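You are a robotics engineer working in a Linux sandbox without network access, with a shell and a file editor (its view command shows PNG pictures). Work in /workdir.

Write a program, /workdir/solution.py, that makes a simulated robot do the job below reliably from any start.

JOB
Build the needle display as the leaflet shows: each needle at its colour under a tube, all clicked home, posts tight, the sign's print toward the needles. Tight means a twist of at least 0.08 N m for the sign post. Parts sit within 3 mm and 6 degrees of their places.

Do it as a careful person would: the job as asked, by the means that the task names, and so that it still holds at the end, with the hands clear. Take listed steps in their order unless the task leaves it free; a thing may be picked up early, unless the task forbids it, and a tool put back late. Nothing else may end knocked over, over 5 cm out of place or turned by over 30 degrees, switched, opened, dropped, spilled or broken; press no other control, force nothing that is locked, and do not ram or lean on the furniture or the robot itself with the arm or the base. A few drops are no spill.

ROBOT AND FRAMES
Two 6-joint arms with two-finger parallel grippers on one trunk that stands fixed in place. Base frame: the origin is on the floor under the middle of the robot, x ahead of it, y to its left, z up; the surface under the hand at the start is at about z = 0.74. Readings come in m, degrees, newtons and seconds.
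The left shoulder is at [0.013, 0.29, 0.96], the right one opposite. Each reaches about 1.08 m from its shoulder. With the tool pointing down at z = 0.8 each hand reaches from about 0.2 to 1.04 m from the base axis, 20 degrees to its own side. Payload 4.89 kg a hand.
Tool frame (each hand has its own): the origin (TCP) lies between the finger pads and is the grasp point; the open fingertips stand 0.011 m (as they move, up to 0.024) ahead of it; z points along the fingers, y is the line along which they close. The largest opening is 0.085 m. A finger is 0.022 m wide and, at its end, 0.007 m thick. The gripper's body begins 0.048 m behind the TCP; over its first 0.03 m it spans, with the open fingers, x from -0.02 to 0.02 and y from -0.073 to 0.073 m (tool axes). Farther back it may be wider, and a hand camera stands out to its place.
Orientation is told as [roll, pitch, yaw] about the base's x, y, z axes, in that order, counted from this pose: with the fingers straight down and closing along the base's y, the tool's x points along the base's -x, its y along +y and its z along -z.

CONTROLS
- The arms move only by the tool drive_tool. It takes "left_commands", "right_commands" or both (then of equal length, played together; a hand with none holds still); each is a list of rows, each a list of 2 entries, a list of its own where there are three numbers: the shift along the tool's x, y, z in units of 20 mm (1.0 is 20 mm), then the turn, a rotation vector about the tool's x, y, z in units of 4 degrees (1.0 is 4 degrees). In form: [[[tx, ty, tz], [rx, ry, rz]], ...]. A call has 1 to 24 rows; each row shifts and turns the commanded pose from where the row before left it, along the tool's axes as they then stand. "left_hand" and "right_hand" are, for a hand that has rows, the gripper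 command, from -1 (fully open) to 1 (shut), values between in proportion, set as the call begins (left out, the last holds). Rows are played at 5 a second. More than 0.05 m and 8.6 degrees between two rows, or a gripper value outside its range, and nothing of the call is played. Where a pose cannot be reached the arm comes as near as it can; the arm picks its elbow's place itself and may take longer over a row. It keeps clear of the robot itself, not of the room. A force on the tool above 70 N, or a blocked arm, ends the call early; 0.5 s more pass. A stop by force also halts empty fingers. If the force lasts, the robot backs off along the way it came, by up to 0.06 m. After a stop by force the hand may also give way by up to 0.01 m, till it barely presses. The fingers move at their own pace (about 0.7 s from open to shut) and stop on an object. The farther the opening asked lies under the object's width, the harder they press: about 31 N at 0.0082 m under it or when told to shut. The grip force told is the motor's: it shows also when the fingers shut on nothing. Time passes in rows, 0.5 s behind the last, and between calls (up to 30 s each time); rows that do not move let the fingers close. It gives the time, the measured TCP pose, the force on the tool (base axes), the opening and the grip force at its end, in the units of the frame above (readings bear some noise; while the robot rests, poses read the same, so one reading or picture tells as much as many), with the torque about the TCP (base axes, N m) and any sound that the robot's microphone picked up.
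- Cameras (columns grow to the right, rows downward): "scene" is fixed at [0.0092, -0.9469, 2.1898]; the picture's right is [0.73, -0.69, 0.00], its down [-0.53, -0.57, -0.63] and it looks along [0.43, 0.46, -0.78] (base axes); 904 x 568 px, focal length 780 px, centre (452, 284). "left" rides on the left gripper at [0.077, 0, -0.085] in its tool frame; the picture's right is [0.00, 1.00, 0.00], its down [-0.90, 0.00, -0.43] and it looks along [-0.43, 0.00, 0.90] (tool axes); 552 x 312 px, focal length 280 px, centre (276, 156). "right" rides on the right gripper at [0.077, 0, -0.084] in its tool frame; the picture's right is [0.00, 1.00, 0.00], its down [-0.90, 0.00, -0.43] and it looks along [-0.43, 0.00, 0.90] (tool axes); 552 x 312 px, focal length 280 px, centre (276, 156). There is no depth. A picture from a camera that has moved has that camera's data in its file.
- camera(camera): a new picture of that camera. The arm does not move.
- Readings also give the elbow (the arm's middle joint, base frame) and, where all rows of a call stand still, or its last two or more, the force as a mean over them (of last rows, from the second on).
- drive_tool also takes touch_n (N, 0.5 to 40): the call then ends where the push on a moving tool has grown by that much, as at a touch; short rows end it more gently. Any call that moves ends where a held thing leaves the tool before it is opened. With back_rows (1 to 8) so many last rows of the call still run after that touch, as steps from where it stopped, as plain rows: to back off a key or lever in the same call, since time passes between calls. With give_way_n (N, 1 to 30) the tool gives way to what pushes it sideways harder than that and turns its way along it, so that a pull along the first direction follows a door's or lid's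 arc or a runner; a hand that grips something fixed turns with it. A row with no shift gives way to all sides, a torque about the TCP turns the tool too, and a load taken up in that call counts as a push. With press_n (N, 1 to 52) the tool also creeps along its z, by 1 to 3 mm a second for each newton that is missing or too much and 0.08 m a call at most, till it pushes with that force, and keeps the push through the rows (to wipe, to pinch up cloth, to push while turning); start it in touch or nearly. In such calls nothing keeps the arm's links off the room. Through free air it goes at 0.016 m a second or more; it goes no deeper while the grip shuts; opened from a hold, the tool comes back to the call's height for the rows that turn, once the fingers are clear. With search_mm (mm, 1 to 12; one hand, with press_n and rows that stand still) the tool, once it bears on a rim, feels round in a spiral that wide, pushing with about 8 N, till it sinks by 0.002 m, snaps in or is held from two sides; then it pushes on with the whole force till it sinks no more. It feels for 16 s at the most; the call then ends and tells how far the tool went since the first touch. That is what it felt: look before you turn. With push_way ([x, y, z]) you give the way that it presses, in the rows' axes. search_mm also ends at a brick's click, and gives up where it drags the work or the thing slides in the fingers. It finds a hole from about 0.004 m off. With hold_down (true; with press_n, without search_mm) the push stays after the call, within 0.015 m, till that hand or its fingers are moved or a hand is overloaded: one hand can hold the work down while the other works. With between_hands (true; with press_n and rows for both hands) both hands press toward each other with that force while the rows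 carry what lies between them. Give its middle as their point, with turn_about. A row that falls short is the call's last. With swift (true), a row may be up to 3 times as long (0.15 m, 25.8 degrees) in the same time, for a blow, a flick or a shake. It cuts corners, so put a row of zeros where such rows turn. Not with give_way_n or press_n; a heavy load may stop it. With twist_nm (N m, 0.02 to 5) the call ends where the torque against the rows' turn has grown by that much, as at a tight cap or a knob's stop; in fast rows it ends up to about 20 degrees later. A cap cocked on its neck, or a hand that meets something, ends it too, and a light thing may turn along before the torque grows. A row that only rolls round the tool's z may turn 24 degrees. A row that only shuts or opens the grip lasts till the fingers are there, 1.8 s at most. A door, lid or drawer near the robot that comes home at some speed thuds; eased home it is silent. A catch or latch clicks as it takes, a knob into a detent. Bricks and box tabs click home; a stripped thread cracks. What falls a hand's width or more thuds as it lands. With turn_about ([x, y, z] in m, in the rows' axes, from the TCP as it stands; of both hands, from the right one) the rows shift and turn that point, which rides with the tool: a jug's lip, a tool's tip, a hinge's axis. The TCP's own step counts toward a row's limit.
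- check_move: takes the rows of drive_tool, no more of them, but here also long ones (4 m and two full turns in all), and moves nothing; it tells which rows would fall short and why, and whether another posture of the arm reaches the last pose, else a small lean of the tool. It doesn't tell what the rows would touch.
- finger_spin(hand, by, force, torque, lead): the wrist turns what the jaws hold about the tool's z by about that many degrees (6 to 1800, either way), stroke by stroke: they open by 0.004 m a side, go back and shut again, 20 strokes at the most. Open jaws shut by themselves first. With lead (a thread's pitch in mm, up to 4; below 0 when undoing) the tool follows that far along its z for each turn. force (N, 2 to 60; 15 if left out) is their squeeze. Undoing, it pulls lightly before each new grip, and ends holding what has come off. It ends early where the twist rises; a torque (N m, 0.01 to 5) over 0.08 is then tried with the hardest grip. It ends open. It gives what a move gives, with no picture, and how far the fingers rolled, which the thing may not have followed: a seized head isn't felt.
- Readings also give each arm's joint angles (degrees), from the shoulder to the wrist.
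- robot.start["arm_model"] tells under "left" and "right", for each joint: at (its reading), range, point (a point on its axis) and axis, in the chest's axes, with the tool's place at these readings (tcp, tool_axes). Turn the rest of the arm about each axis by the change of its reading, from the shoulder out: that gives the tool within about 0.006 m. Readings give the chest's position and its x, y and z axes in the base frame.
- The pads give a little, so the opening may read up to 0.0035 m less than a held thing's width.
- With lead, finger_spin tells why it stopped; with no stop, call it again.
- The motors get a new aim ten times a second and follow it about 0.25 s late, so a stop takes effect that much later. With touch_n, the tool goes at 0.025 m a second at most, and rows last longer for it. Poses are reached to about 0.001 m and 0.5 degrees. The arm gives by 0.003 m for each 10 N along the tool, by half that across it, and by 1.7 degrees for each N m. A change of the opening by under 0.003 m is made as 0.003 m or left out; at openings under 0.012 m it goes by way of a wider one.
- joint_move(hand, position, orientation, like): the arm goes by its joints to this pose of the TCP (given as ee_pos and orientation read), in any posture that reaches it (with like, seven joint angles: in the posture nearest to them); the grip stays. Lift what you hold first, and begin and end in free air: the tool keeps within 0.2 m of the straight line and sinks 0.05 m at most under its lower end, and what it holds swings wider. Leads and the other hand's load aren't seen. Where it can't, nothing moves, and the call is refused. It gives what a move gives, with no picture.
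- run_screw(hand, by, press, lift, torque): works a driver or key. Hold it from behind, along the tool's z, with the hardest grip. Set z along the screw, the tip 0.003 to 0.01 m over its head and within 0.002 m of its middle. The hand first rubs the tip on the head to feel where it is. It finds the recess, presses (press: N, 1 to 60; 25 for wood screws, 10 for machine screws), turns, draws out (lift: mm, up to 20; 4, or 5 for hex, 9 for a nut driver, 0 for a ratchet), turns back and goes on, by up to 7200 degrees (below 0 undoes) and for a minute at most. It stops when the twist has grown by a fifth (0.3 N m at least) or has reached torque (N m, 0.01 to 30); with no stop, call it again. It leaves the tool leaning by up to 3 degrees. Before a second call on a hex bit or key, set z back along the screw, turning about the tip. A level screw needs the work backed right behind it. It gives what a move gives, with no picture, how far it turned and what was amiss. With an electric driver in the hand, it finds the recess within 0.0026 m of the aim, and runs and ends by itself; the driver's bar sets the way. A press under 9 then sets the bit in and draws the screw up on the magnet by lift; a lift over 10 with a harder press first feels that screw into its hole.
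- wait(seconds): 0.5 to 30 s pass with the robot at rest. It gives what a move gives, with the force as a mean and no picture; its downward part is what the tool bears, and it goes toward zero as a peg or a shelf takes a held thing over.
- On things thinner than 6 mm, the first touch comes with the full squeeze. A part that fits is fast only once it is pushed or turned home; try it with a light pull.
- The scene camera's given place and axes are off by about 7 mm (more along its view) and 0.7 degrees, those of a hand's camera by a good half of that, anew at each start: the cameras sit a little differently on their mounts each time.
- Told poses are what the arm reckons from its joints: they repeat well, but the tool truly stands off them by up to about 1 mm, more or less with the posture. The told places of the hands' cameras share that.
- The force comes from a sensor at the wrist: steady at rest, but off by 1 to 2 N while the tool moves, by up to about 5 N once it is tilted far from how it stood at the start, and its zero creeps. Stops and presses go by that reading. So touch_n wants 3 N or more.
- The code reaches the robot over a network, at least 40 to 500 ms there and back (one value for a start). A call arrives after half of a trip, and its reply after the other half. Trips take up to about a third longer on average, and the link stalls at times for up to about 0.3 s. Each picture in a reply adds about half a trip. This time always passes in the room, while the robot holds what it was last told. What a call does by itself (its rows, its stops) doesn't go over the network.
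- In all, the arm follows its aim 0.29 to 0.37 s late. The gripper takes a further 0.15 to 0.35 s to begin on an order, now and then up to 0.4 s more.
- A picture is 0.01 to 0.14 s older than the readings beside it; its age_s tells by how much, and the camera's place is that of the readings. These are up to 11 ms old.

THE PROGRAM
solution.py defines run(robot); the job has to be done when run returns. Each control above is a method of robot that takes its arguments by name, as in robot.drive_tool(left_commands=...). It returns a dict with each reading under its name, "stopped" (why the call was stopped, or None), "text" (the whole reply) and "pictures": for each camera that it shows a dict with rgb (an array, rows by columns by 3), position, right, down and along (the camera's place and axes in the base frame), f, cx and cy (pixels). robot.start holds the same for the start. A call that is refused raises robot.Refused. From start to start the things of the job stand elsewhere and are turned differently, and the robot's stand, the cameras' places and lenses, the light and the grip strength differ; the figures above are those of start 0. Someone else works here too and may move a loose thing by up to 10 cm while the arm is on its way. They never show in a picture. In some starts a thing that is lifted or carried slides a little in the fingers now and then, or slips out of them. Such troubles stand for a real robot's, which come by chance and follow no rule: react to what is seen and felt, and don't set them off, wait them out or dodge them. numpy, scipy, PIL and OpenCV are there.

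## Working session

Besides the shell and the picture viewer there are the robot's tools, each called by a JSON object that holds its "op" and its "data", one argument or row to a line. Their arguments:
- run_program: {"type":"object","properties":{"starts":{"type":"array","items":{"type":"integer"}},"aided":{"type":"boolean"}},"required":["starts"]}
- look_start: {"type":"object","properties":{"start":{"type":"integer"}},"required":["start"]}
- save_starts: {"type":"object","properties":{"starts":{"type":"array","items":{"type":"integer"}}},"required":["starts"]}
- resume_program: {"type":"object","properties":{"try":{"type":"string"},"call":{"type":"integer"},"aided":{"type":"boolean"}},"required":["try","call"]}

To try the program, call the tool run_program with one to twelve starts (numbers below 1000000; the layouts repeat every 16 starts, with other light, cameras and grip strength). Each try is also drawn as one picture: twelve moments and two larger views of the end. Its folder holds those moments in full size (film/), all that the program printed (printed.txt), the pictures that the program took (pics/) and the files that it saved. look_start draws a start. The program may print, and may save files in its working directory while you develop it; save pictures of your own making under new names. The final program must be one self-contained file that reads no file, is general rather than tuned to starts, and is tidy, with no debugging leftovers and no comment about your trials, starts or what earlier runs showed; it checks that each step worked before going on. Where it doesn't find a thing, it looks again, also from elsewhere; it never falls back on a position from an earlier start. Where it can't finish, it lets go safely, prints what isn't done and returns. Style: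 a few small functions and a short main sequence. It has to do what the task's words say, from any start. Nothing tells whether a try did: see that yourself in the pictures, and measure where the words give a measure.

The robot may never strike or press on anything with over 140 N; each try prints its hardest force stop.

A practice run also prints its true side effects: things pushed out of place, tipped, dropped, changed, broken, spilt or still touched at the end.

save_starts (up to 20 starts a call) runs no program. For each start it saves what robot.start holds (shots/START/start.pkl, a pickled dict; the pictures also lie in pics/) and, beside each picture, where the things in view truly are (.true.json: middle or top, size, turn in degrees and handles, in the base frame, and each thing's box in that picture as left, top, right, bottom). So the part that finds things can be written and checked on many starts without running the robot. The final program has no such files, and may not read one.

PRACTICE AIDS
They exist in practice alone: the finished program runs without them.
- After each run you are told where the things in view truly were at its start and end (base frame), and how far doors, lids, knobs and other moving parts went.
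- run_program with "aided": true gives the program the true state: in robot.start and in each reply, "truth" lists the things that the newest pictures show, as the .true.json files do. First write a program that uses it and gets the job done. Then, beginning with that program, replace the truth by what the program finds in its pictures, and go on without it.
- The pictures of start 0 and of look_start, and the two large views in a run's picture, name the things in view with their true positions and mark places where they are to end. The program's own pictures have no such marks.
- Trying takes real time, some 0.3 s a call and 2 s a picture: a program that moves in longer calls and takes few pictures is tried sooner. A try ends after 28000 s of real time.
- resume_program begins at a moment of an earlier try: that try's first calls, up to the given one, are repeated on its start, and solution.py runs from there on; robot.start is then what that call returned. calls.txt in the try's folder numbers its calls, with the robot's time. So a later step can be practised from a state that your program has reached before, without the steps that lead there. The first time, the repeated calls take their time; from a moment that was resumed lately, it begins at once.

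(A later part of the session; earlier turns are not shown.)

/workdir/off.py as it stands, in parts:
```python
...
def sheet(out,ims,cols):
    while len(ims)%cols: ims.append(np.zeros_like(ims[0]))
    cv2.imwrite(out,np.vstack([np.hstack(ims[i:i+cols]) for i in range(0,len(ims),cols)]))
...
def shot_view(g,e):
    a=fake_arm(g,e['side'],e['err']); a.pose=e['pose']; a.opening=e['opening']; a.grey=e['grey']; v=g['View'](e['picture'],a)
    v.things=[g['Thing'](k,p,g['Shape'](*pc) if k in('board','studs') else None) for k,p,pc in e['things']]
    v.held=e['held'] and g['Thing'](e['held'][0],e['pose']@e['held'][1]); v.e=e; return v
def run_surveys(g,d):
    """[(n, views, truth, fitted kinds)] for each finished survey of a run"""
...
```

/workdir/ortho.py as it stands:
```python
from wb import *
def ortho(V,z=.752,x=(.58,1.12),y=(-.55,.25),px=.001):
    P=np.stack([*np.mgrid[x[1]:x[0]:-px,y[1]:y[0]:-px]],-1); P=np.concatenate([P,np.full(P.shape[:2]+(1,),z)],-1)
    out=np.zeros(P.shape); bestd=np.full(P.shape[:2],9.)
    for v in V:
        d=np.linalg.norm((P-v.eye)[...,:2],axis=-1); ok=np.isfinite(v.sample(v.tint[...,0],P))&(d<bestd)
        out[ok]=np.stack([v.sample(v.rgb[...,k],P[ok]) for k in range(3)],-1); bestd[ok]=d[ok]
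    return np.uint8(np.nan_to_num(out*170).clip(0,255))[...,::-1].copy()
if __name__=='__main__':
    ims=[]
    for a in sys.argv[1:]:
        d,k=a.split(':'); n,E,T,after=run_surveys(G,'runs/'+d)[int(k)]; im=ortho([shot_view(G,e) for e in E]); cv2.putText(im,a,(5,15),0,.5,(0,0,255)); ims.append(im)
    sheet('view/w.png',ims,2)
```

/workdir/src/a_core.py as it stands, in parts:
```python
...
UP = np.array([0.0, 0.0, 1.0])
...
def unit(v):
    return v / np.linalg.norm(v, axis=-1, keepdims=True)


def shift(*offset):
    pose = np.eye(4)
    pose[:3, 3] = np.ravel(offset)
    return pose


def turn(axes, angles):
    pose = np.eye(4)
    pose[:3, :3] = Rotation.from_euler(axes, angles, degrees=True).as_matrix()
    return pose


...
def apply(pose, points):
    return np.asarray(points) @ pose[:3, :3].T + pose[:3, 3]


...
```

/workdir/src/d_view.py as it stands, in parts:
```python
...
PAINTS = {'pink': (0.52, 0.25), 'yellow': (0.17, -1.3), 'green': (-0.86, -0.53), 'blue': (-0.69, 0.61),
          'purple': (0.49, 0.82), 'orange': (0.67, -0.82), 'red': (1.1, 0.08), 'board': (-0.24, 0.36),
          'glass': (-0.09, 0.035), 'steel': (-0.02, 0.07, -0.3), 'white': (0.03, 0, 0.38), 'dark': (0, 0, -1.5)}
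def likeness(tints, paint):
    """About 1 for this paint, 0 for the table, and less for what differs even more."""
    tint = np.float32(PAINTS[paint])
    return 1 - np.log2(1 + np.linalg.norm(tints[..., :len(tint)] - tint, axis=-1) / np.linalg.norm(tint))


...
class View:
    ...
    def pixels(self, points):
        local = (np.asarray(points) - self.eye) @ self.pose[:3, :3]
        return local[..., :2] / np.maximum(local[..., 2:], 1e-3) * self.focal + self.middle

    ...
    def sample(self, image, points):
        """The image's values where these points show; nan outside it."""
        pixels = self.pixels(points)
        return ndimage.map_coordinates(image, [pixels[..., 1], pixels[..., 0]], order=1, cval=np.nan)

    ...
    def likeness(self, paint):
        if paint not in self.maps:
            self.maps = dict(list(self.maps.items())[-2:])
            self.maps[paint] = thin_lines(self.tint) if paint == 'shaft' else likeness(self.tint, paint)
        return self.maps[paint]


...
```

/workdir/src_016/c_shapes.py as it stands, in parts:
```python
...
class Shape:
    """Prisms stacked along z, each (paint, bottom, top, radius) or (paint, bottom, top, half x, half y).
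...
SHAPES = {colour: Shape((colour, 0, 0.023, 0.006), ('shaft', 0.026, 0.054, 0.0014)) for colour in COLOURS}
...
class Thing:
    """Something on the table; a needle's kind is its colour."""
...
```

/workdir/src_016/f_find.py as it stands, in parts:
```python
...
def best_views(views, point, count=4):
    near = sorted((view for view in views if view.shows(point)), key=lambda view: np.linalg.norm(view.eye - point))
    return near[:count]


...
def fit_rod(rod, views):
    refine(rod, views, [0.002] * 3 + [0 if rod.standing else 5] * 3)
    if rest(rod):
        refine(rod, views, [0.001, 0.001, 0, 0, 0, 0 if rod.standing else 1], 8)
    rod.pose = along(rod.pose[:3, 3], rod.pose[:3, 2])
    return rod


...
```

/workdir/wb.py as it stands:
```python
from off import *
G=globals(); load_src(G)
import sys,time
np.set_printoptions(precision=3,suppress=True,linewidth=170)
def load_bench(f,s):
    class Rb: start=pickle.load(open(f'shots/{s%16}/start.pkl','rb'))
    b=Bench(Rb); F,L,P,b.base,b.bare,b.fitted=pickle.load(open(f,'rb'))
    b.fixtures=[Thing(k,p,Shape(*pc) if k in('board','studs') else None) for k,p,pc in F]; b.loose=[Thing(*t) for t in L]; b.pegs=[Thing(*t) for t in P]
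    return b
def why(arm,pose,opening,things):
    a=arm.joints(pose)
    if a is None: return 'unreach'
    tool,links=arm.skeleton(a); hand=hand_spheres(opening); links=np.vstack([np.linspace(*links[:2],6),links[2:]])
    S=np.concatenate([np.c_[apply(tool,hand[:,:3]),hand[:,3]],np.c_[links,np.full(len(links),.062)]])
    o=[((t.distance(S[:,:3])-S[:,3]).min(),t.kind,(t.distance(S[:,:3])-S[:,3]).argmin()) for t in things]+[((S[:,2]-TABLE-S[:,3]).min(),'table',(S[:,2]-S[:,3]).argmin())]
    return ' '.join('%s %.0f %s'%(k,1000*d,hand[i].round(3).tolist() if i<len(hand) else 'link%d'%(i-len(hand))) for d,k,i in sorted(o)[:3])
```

View /workdir/view/w.png

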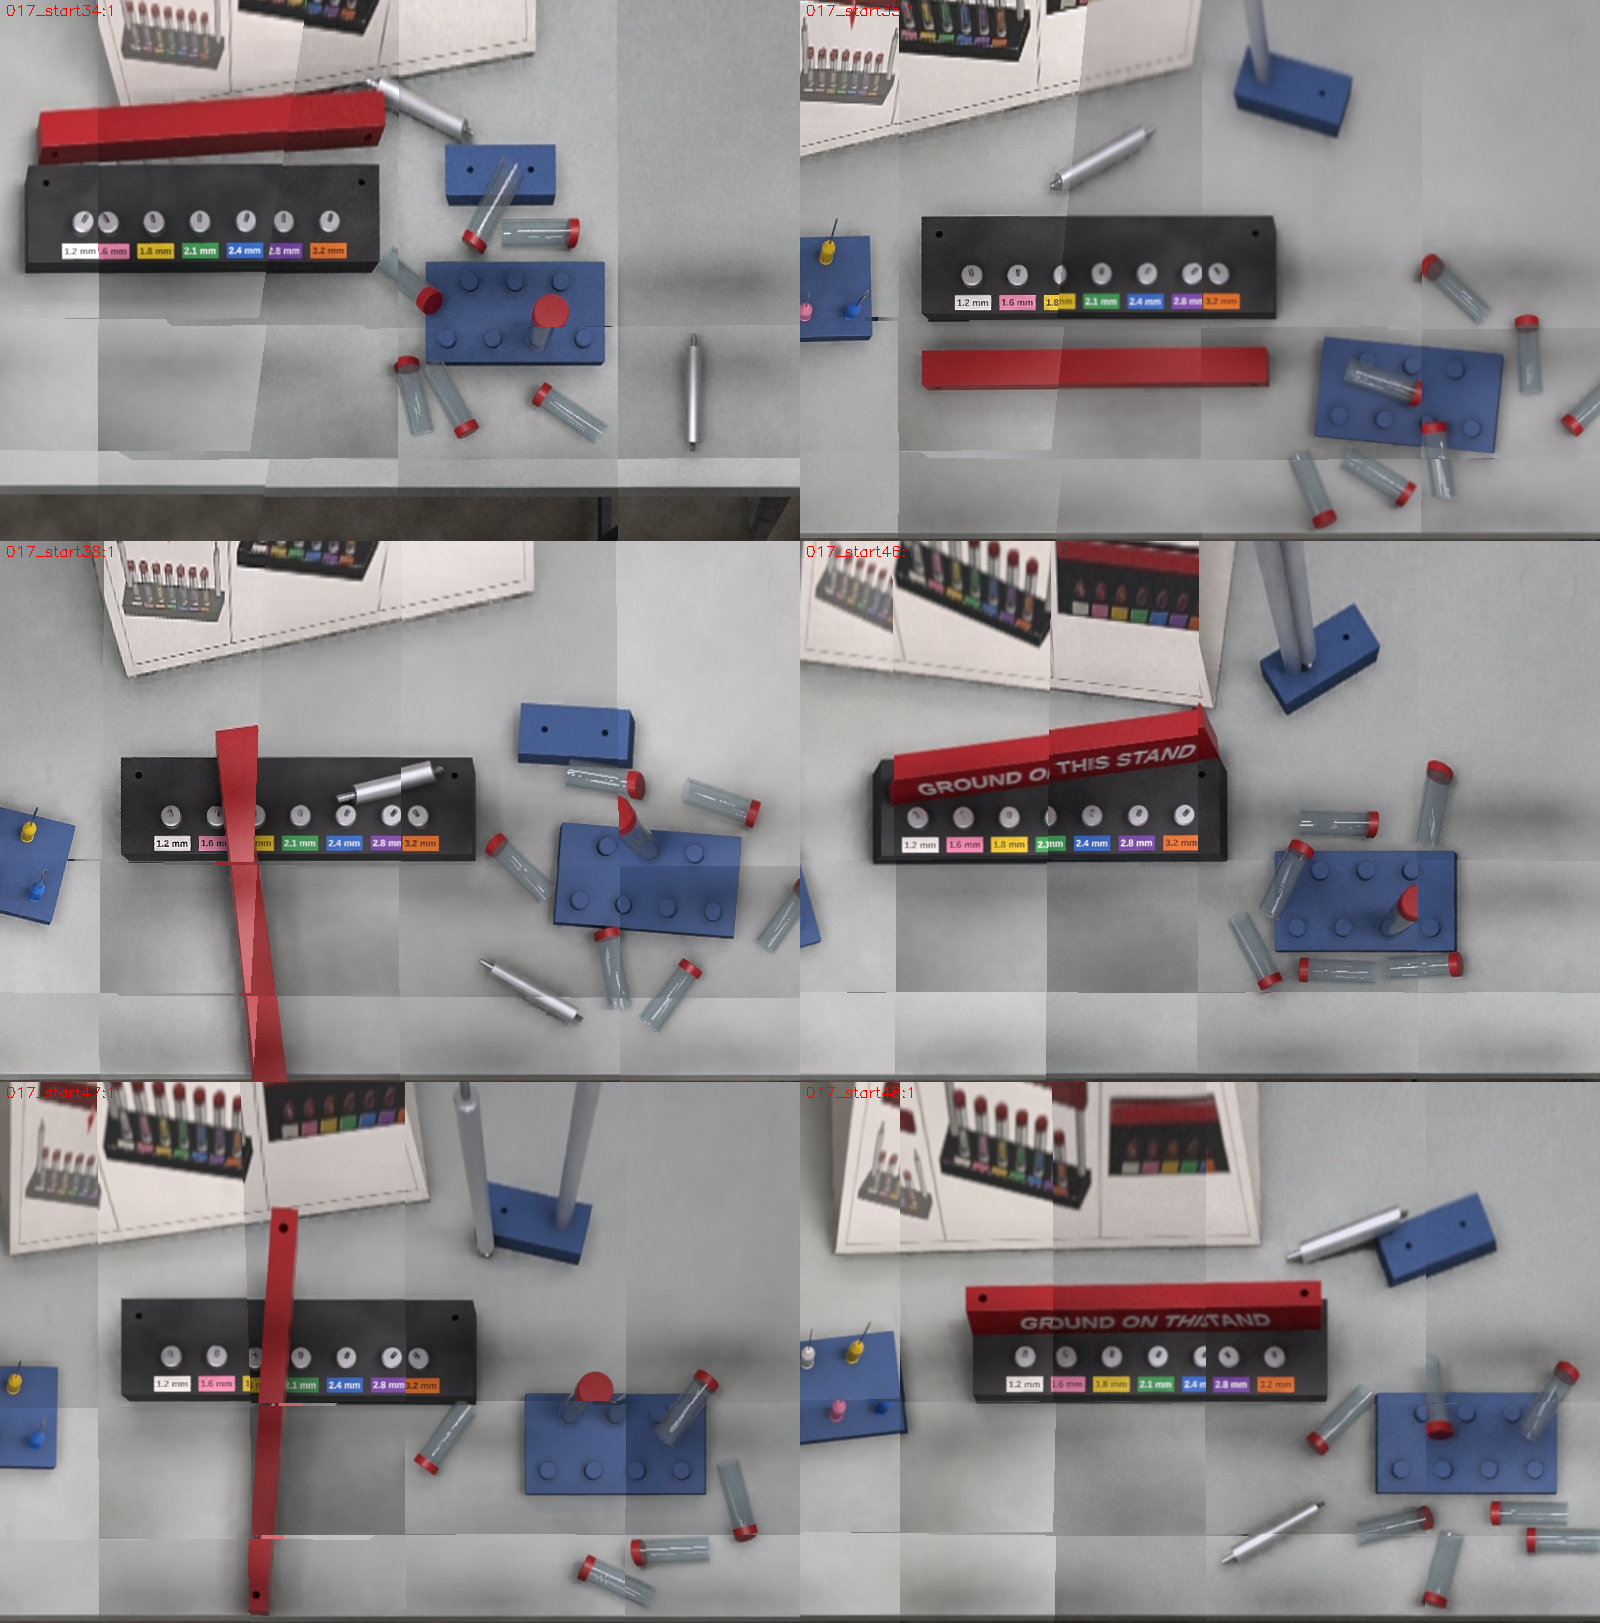

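```bash
cd /workdir
cat > pd.py <<'EOF'
"""post dataset"""
from wb import *
def lying(c,yaw,pitch=0): return shift(c)@turn('yz',[90-pitch,yaw+90])@shift(0,0,-.06)
LY={('017_start34',1):[lying((1.019,-.169,.748),153),lying((.73,-.442,.748),-91)],
    ('017_start35',1):[lying((.963,-.052,.748),-150)],
    ('017_start38',1):[lying((.673,-.282,.748),-29),lying((.864,-.141,.772),-167)],
    ('017_start48',1):[lying((.671,-.22,.748),30),lying((.969,-.297,.754),-157,5)],
    ('016_start45',2):[lying((.971,.148,.748),121)],('016_start45',4):[lying((.971,.148,.748),121)]}
def get(d,k):
    n,E,T,after=run_surveys(G,'runs/'+d)[k]; return [shot_view(G,e) for e in E],T,shot_view(G,after).things
if __name__=='__main__':
    ims=[]
    for (d,k),P in list(LY.items())[:-1]:
        V,T,th=get(d,k)
        for p in P:
            row=[]
            for v in best_views(V,apply(p,.06*UP),3):
                a,b=np.mgrid[-.02:.02:.0003,-.015:.135:.0003]; side=unit(np.cross(p[:3,2],apply(p,.06*UP)-v.eye))
                Q=p[:3,3]+a[...,None]*side+b[...,None]*p[:3,2]
                row.append(np.uint8(np.nan_to_num(np.stack([v.sample(v.rgb[...,c],Q) for c in (2,1,0)],-1)*170).clip(0,255)))
            ims+=row+[row[0]*0]*(3-len(row))
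    sheet('view/w.png',ims,3)
EOF
OMP_NUM_THREADS=1 python3 pd.py
```

```text
(no output)
```

View /workdir/view/w.png

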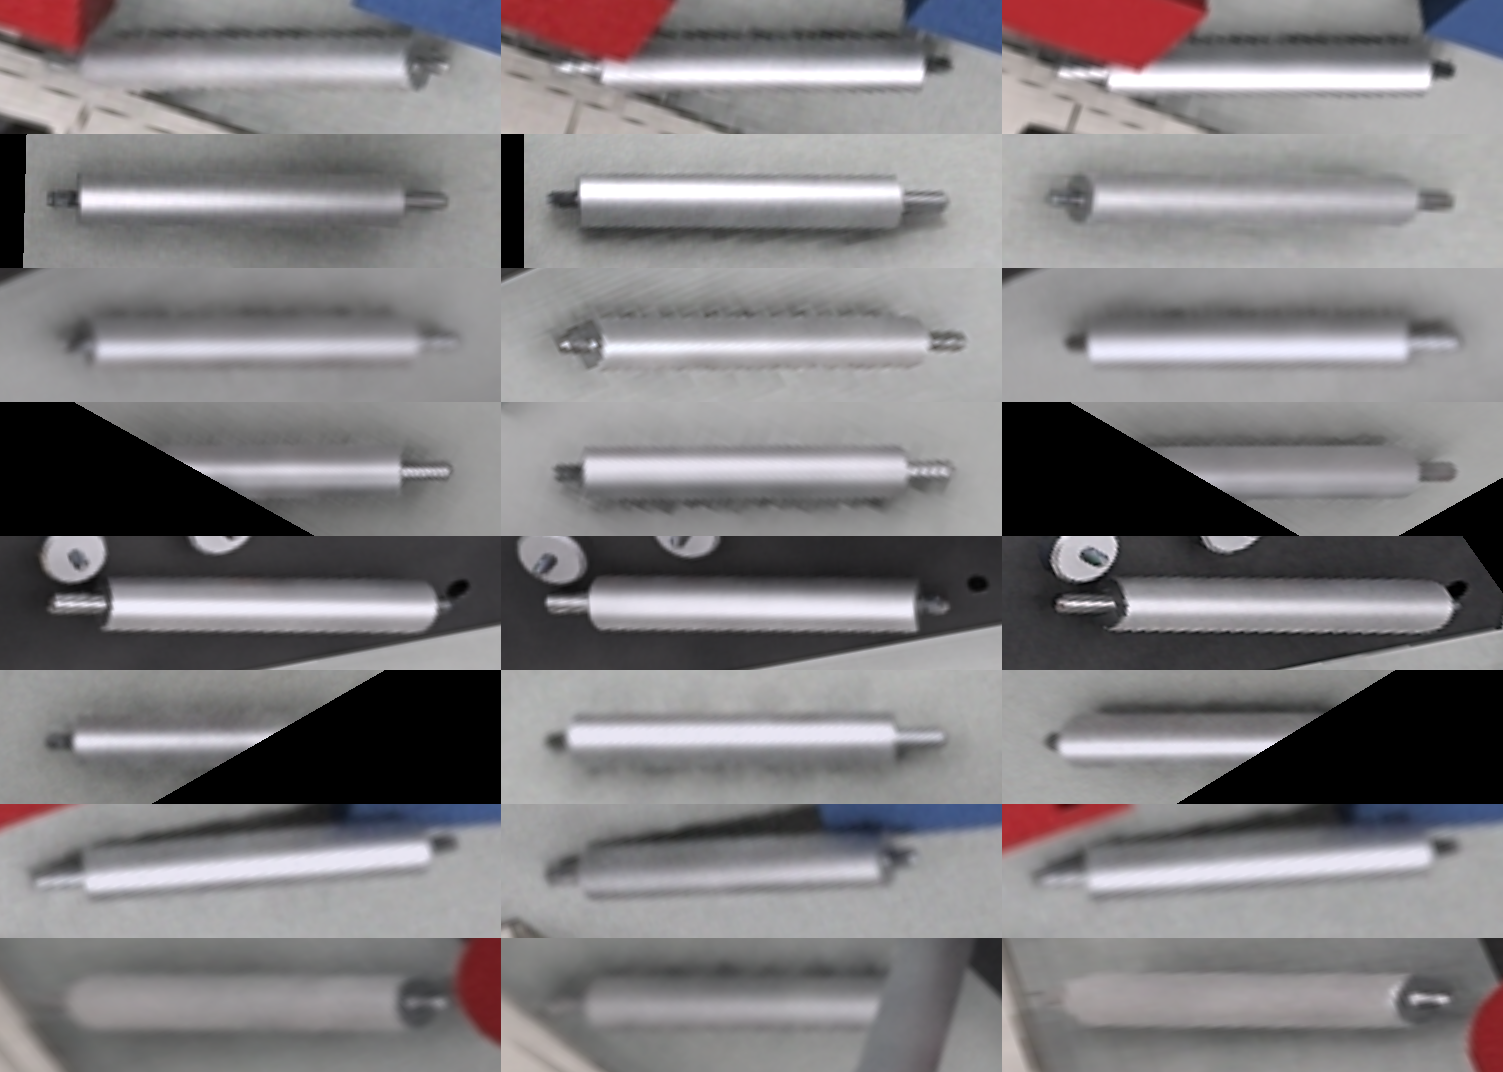

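```bash
cd /workdir && cat > v16.py <<'EOF'
from pd import *
ims=[]
def add(v,c):
    u=np.int32(v.pixels(c)); 
    def crop(im): return cv2.copyMakeBorder(im,200,200,200,200,cv2.BORDER_CONSTANT)[u[1]+200-70:u[1]+200+70,u[0]+200-95:u[0]+200+95]
    g=lambda a:cv2.cvtColor(np.uint8(np.nan_to_num(a).clip(0,255)),cv2.COLOR_GRAY2BGR)
    ims.extend([crop(np.uint8((v.rgb*170).clip(0,255))[...,::-1]),crop(g(100+1500*v.tint[...,0])),crop(g(100+1500*v.tint[...,1])),crop(g(128+127*likeness(v.tint,'lilac')))])
PAINTS['lilac']=(.015,.06)
for (d,k),P in list(LY.items())[:-1]:
    V,T,th=get(d,k)
    for p in P: add(best_views(V,apply(p,.06*UP),3)[0],apply(p,.06*UP))
for d in ('017_start35','017_start46','017_start48','016_start33','016_start43'):
    V,T,th=get(d,0); c=np.array([t for t in T if 'sign post' in t['name']][0]['centre'])
    for v in best_views(V,c,2): add(v,c)
sheet('view/w.png',ims,8)
EOF
OMP_NUM_THREADS=1 python3 v16.py
```

```text
(no output)
```

View /workdir/view/w.png

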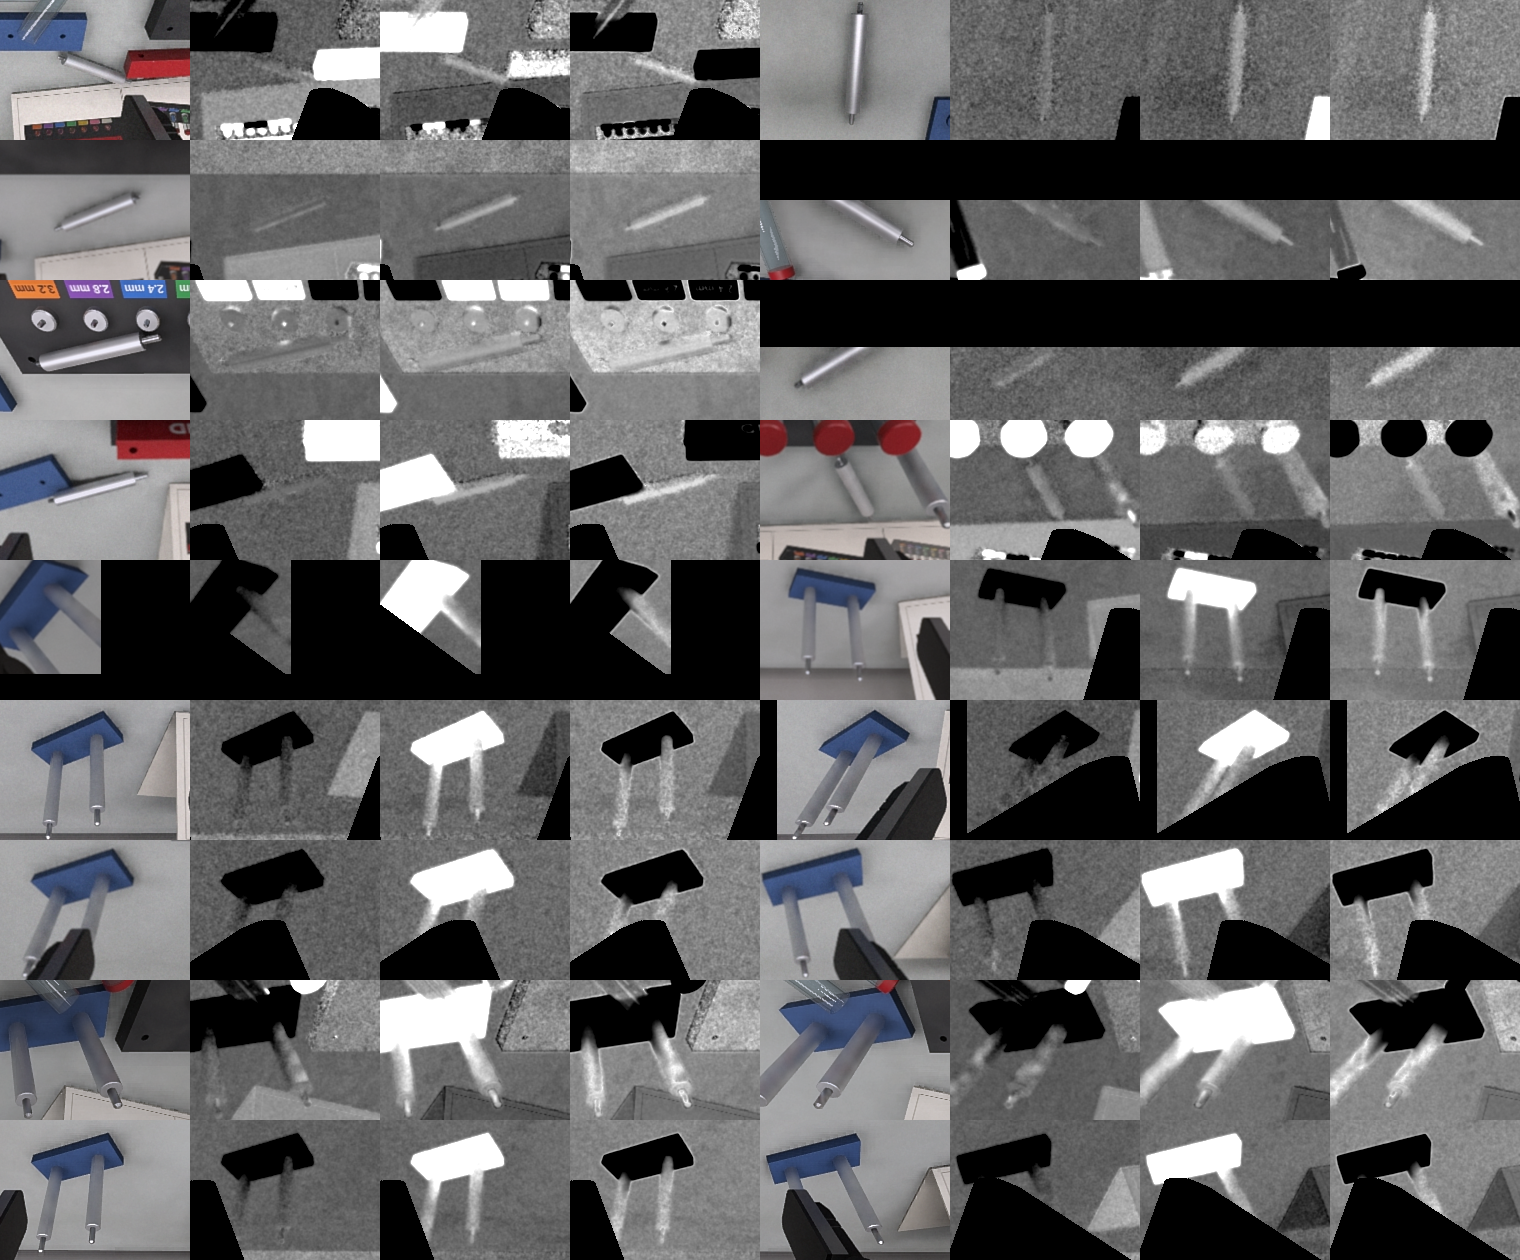

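```bash
cd /workdir && cat > v17.py <<'EOF'
from pd import *
import gc
def mk(tint,w):
    return lambda t:1-np.log2(1+np.linalg.norm((t-np.float32(tint))*np.float32([1,1,w]),axis=-1)/np.hypot(*tint[:2]))
FN={'A':mk((.01,.06,-.1),.07),'B':mk((0,.08,-.2),.1),'C':mk((0,.07,-.3),.2)}
_l=likeness
def likeness(t,p): return FN[p](t) if p in FN else _l(t,p)
def S(b,th,pin): return Shape((b,.01,.104,.008),(th,0,.01,.003),(pin,.104,.12,.003))
VAR={'old':SHAPES['post'],'A':S('A',None,None),'B':S('B',None,None),'Add':S('A','dark','dark'),'Bdd':S('B','dark','dark'),'Ads':S('A','dark','shaft'),'Ass':S('A','shaft','shaft'),'Cdd':S('C','dark','dark')}
print(' '*18,*['%-22s'%k for k in VAR])
def row(name,V,p):
    vs=best_views(V,apply(p,.057*UP),4); out=[]
    for k,sh in VAR.items():
        t=fit_rod(Thing('post',p,sh),vs); e=1000*(apply(t.pose,.06*UP)-apply(p,.06*UP))
        f=fit_rod(Thing('post',t.pose@shift(0,0,.057)@turn('y',180)@shift(0,0,-.057),sh),vs).score if not t.standing else 0
        out.append('%-22s'%('%.2f/%.2f %s'%(t.score,f,','.join('%.0f'%x for x in e))))
    print('%-18s'%name,*out,flush=True)
flip=shift(0,0,.06)@turn('y',180)@shift(0,0,-.06)
FL={('017_start34',0),('017_start38',1),('017_start48',1)}
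if sys.argv[1]=='l':
  for (d,k),P in LY.items():
    V,T,th=get(d,k)
    for i,p in enumerate(P): row(d+'_%d'%i,V,p@flip if (d,i) in FL else p)
else:
  for d in ('017_start34','017_start35','017_start46','017_start47','017_start48','016_start33','016_start43','016_start45','016_start39'):
    V,T,th=get(d,0)
    for t in [t for t in T if 'sign post' in t['name']]: row(d,V,shift(np.array(t['centre'])-.06*UP))
EOF
export OMP_NUM_THREADS=1; (python3 v17.py l > /tmp/l.txt &  python3 v17.py s > /tmp/s.txt; wait); cat /tmp/l.txt /tmp/s.txt
```

```text
                   old                    A                      B                      Add                    Bdd                    Ads                    Ass                    Cdd                   
                   old                    A                      B                      Add                    Bdd                    Ads                    Ass                    Cdd                   Traceback (most recent call last):
  File "/workdir/v17.py", line 27, in <module>
    for t in [t for t in T if 'sign post' in t['name']]: row(d,V,shift(np.array(t['centre'])-.06*UP))
                                                         ~~~^^^^^^^^^^^^^^^^^^^^^^^^^^^^^^^^^^^^^^^^^
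  File "/workdir/v17.py", line 14, in row
    t=fit_rod(Thing('post',p,sh),vs); e=1000*(apply(t.pose,.06*UP)-apply(p,.06*UP))
  File "src/f_find.py", line 44, in fit_rod
    refine(rod, views, [0.002] * 3 + [0 if rod.standing else 5] * 3)
    ~~~~~~^^^^^^^^^^^^^^^^^^^^^^^^^^^^^^^^^^^^^^^^^^^^^^^^^^^^^^^^^^
  File "src/d_view.py", line 114, in refine
    fits = scores(thing.shape, nudged(thing, steps * spread), views, 1.5 * spread[0] * 0.8 ** level)
  File "src/d_view.py", line 101, in scores
    total, length = sum((contrast(view, paint, edges, poses, min(slack, *half), slack) for view in views),
                    ~~~^^^^^^^^^^^^^^^^^^^^^^^^^^^^^^^^^^^^^^^^^^^^^^^^^^^^^^^^^^^^^^^^^^^^^^^^^^^^^^^^^^^
                        np.zeros((2, len(poses))))
                        ^^^^^^^^^^^^^^^^^^^^^^^^^^
  File "src/d_view.py", line 101, in <genexpr>
    total, length = sum((contrast(view, paint, edges, poses, min(slack, *half), slack) for view in views),
                         ~~~~~~~~^^^^^^^^^^^^^^^^^^^^^^^^^^^^^^^^^^^^^^^^^^^^^^^^^^^^^
  File "src/d_view.py", line 89, in contrast
    inner, outer = view.sample(view.likeness(paint),
                               ~~~~~~~~~~~~~^^^^^^^
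  File "src/d_view.py", line 74, in likeness
    self.maps[paint] = thin_lines(self.tint) if paint == 'shaft' else likeness(self.tint, paint)
                                                                      ~~~~~~~~^^^^^^^^^^^^^^^^^^
  File "src/d_view.py", line 13, in likeness
    tint = np.float32(PAINTS[paint])
                      ~~~~~~^^^^^^^
KeyError: 'A'
Traceback (most recent call last):
  File "/workdir/v17.py", line 23, in <module>
    for i,p in enumerate(P): row(d+'_%d'%i,V,p@flip if (d,i) in FL else p)
                             ~~~^^^^^^^^^^^^^^^^^^^^^^^^^^^^^^^^^^^^^^^^^^
  File "/workdir/v17.py", line 14, in row
    t=fit_rod(Thing('post',p,sh),vs); e=1000*(apply(t.pose,.06*UP)-apply(p,.06*UP))
  File "src/f_find.py", line 44, in fit_rod
    refine(rod, views, [0.002] * 3 + [0 if rod.standing else 5] * 3)
    ~~~~~~^^^^^^^^^^^^^^^^^^^^^^^^^^^^^^^^^^^^^^^^^^^^^^^^^^^^^^^^^^
  File "src/d_view.py", line 114, in refine
    fits = scores(thing.shape, nudged(thing, steps * spread), views, 1.5 * spread[0] * 0.8 ** level)
  File "src/d_view.py", line 101, in scores
    total, length = sum((contrast(view, paint, edges, poses, min(slack, *half), slack) for view in views),
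                    ~~~^^^^^^^^^^^^^^^^^^^^^^^^^^^^^^^^^^^^^^^^^^^^^^^^^^^^^^^^^^^^^^^^^^^^^^^^^^^^^^^^^^^
  File "src/d_view.py", line 101, in <genexpr>
    total, length = sum((contrast(view, paint, edges, poses, min(slack, *half), slack) for view in views),
                         ~~~~~~~~^^^^^^^^^^^^^^^^^^^^^^^^^^^^^^^^^^^^^^^^^^^^^^^^^^^^^
  File "src/d_view.py", line 89, in contrast
    inner, outer = view.sample(view.likeness(paint),
                               ~~~~~~~~~~~~~^^^^^^^
  File "src/d_view.py", line 74, in likeness
    self.maps[paint] = thin_lines(self.tint) if paint == 'shaft' else likeness(self.tint, paint)
                                                                      ~~~~~~~~^^^^^^^^^^^^^^^^^^
  File "src/d_view.py", line 13, in likeness
    tint = np.float32(PAINTS[paint])
                      ~~~~~~^^^^^^^
KeyError: 'A'
```

```bash
cd /workdir && sed -i "s/^def likeness(t,p): return \(.*\)$/G['likeness']=lambda t,p: \1/" v17.py; export OMP_NUM_THREADS=1; (python3 v17.py l > /tmp/l.txt 2>&1 &  python3 v17.py s > /tmp/s.txt 2>&1; wait); cat /tmp/l.txt /tmp/s.txt | cut -c1-210 | tail -30
```

```text
                   old                    A                      B                      Add                    Bdd                    Ads                    Ass                    Cdd                   
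017_start34_0      0.23/0.20 2,3,0        0.44/0.50 0,-1,0       0.34/0.35 4,1,0        0.21/0.21 4,-3,0       0.23/0.20 -2,3,0       0.29/0.27 0,-2,0       0.35/0.33 1,-2,0       0.16/0.21 -1,2,0      
017_start34_1      0.25/0.26 1,-1,0       0.46/0.45 -0,-0,0      0.38/0.36 -1,-0,0      0.29/0.24 -1,-0,0      0.26/0.22 -1,-0,0      0.37/0.38 -1,-0,0      0.46/0.46 -2,-0,0      0.28/0.24 -1,-0,0     
017_start35_0      0.32/0.25 -10,-0,0     0.35/0.34 4,-2,0       0.25/0.25 5,-2,0       0.20/0.18 -1,-4,2      0.15/0.14 1,-1,0       0.25/0.21 3,-3,0       0.31/0.32 1,-2,0       0.13/0.10 1,-2,5      
017_start38_0      0.21/0.21 0,2,0        0.45/0.43 -0,0,0       0.35/0.34 -0,1,0       0.21/0.17 -1,1,0       0.18/0.14 -1,1,0       0.31/0.20 -0,0,0       0.37/0.39 -1,0,0       0.21/0.19 -1,1,0      
017_start38_1      0.42/0.49 -1,3,1       0.66/0.71 1,-1,1       0.62/0.65 1,-1,1       0.34/0.35 1,0,1        0.32/0.32 1,0,1        0.38/0.36 3,-3,1       0.47/0.48 0,-1,1       0.33/0.35 1,-1,1      
017_start48_0      0.16/0.21 -2,3,0       0.41/0.43 1,-4,0       0.33/0.34 1,-4,0       0.23/0.22 -1,-3,0      0.20/0.18 -1,-4,0      0.26/0.27 -1,-3,0      0.37/0.38 -2,-1,0      0.18/0.17 -1,-3,0     
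017_start48_1      0.31/0.38 -4,0,2       0.59/0.62 -3,-4,0      0.52/0.55 -4,-4,1      0.25/0.26 -4,-1,-1     0.23/0.24 -4,-1,-0     0.32/0.39 -5,4,-0      0.40/0.46 -4,1,-3      0.22/0.23 -4,-1,1     
016_start45_0      0.07/0.18 1,-1,0       0.28/0.29 -1,0,0       0.18/0.18 -1,-0,0      0.14/0.13 -1,0,3       0.11/0.09 0,2,3        0.16/0.15 6,3,0        0.16/0.19 3,1,0        0.09/0.08 1,2,2       
016_start45_0      0.09/0.13 2,-10,0      0.27/0.27 -2,-1,0      0.16/0.16 -5,-2,0      0.14/0.13 -1,-0,3      0.09/0.11 2,-1,0       0.16/0.13 2,-2,0       0.14/0.16 1,-0,0       0.07/0.06 5,2,0       
                   old                    A                      B                      Add                    Bdd                    Ads                    Ass                    Cdd                   
017_start34        0.50/0.00 -0,-0,-0     0.48/0.00 -1,-1,-0     0.55/0.00 -1,-0,-0     0.23/0.00 -1,-0,-0     0.29/0.00 -0,0,-5      0.29/0.00 -2,-0,-0     0.28/0.00 -2,-0,-0     0.32/0.00 -1,-0,-0    
017_start35        0.29/0.00 1,-0,-5      0.49/0.00 0,-1,-0      0.50/0.00 1,-0,-0      0.14/0.00 1,-2,-0      0.14/0.00 1,-1,-0      0.20/0.00 -2,0,-0      0.18/0.00 -2,0,-0      0.17/0.00 1,-1,-0     
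017_start46        0.46/0.00 -0,1,-0      0.54/0.00 1,0,-0       0.57/0.00 1,1,-0       0.25/0.00 -0,1,-0      0.26/0.00 0,1,-0       0.33/0.00 0,1,-0       0.33/0.00 0,1,-0       0.30/0.00 0,1,-0      
017_start47        0.44/0.00 -1,0,-0      0.42/0.00 -3,-1,-0     0.46/0.00 -2,-0,-0     0.19/0.00 -1,-0,-0     0.21/0.00 -1,0,-0      0.26/0.00 -0,0,-0      0.28/0.00 -0,0,-0      0.26/0.00 -1,0,-0     
017_start48        0.38/0.00 0,-3,-0      0.50/0.00 2,-3,-0      0.58/0.00 1,-3,-0      0.17/0.00 2,-3,-0      0.20/0.00 1,-3,-0      0.17/0.00 2,-3,-0      0.17/0.00 2,-3,-0      0.24/0.00 1,-3,-0     
016_start33        0.50/0.00 1,-1,-0      0.49/0.00 2,-2,-0      0.51/0.00 1,-1,-0      0.28/0.00 1,-1,-0      0.29/0.00 1,-1,-0      0.33/0.00 1,-1,-0      0.33/0.00 1,-1,-0      0.34/0.00 1,-1,-0     
016_start43        0.54/0.00 1,0,-0       0.49/0.00 3,-1,-0      0.54/0.00 2,-1,-0      0.25/0.00 2,-0,-0      0.27/0.00 2,-0,-0      0.37/0.00 2,-0,-0      0.37/0.00 2,-0,-0      0.33/0.00 1,-0,-0     
016_start45        0.44/0.00 -2,-0,-0     0.49/0.00 -2,-1,-0     0.52/0.00 -1,-0,-0     0.23/0.00 -2,-1,-0     0.24/0.00 -2,-0,-0     0.32/0.00 -2,-1,-0     0.32/0.00 -2,-1,-0     0.28/0.00 -2,-0,-0    
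016_start45        0.37/0.00 -1,1,-0      0.45/0.00 -2,1,-0      0.54/0.00 -2,1,-0      0.15/0.00 -2,1,-0      0.18/0.00 -2,1,-0      0.15/0.00 -2,1,-0      0.16/0.00 -2,1,-0      0.23/0.00 -1,1,-0     
016_start39        0.43/0.00 -0,-1,-0     0.52/0.00 0,-2,-0      0.57/0.00 0,-2,-0      0.25/0.00 0,-2,-0      0.27/0.00 -0,-1,-0     0.32/0.00 -1,-1,-0     0.31/0.00 -0,-1,-0     0.31/0.00 -0,-1,-0    
```

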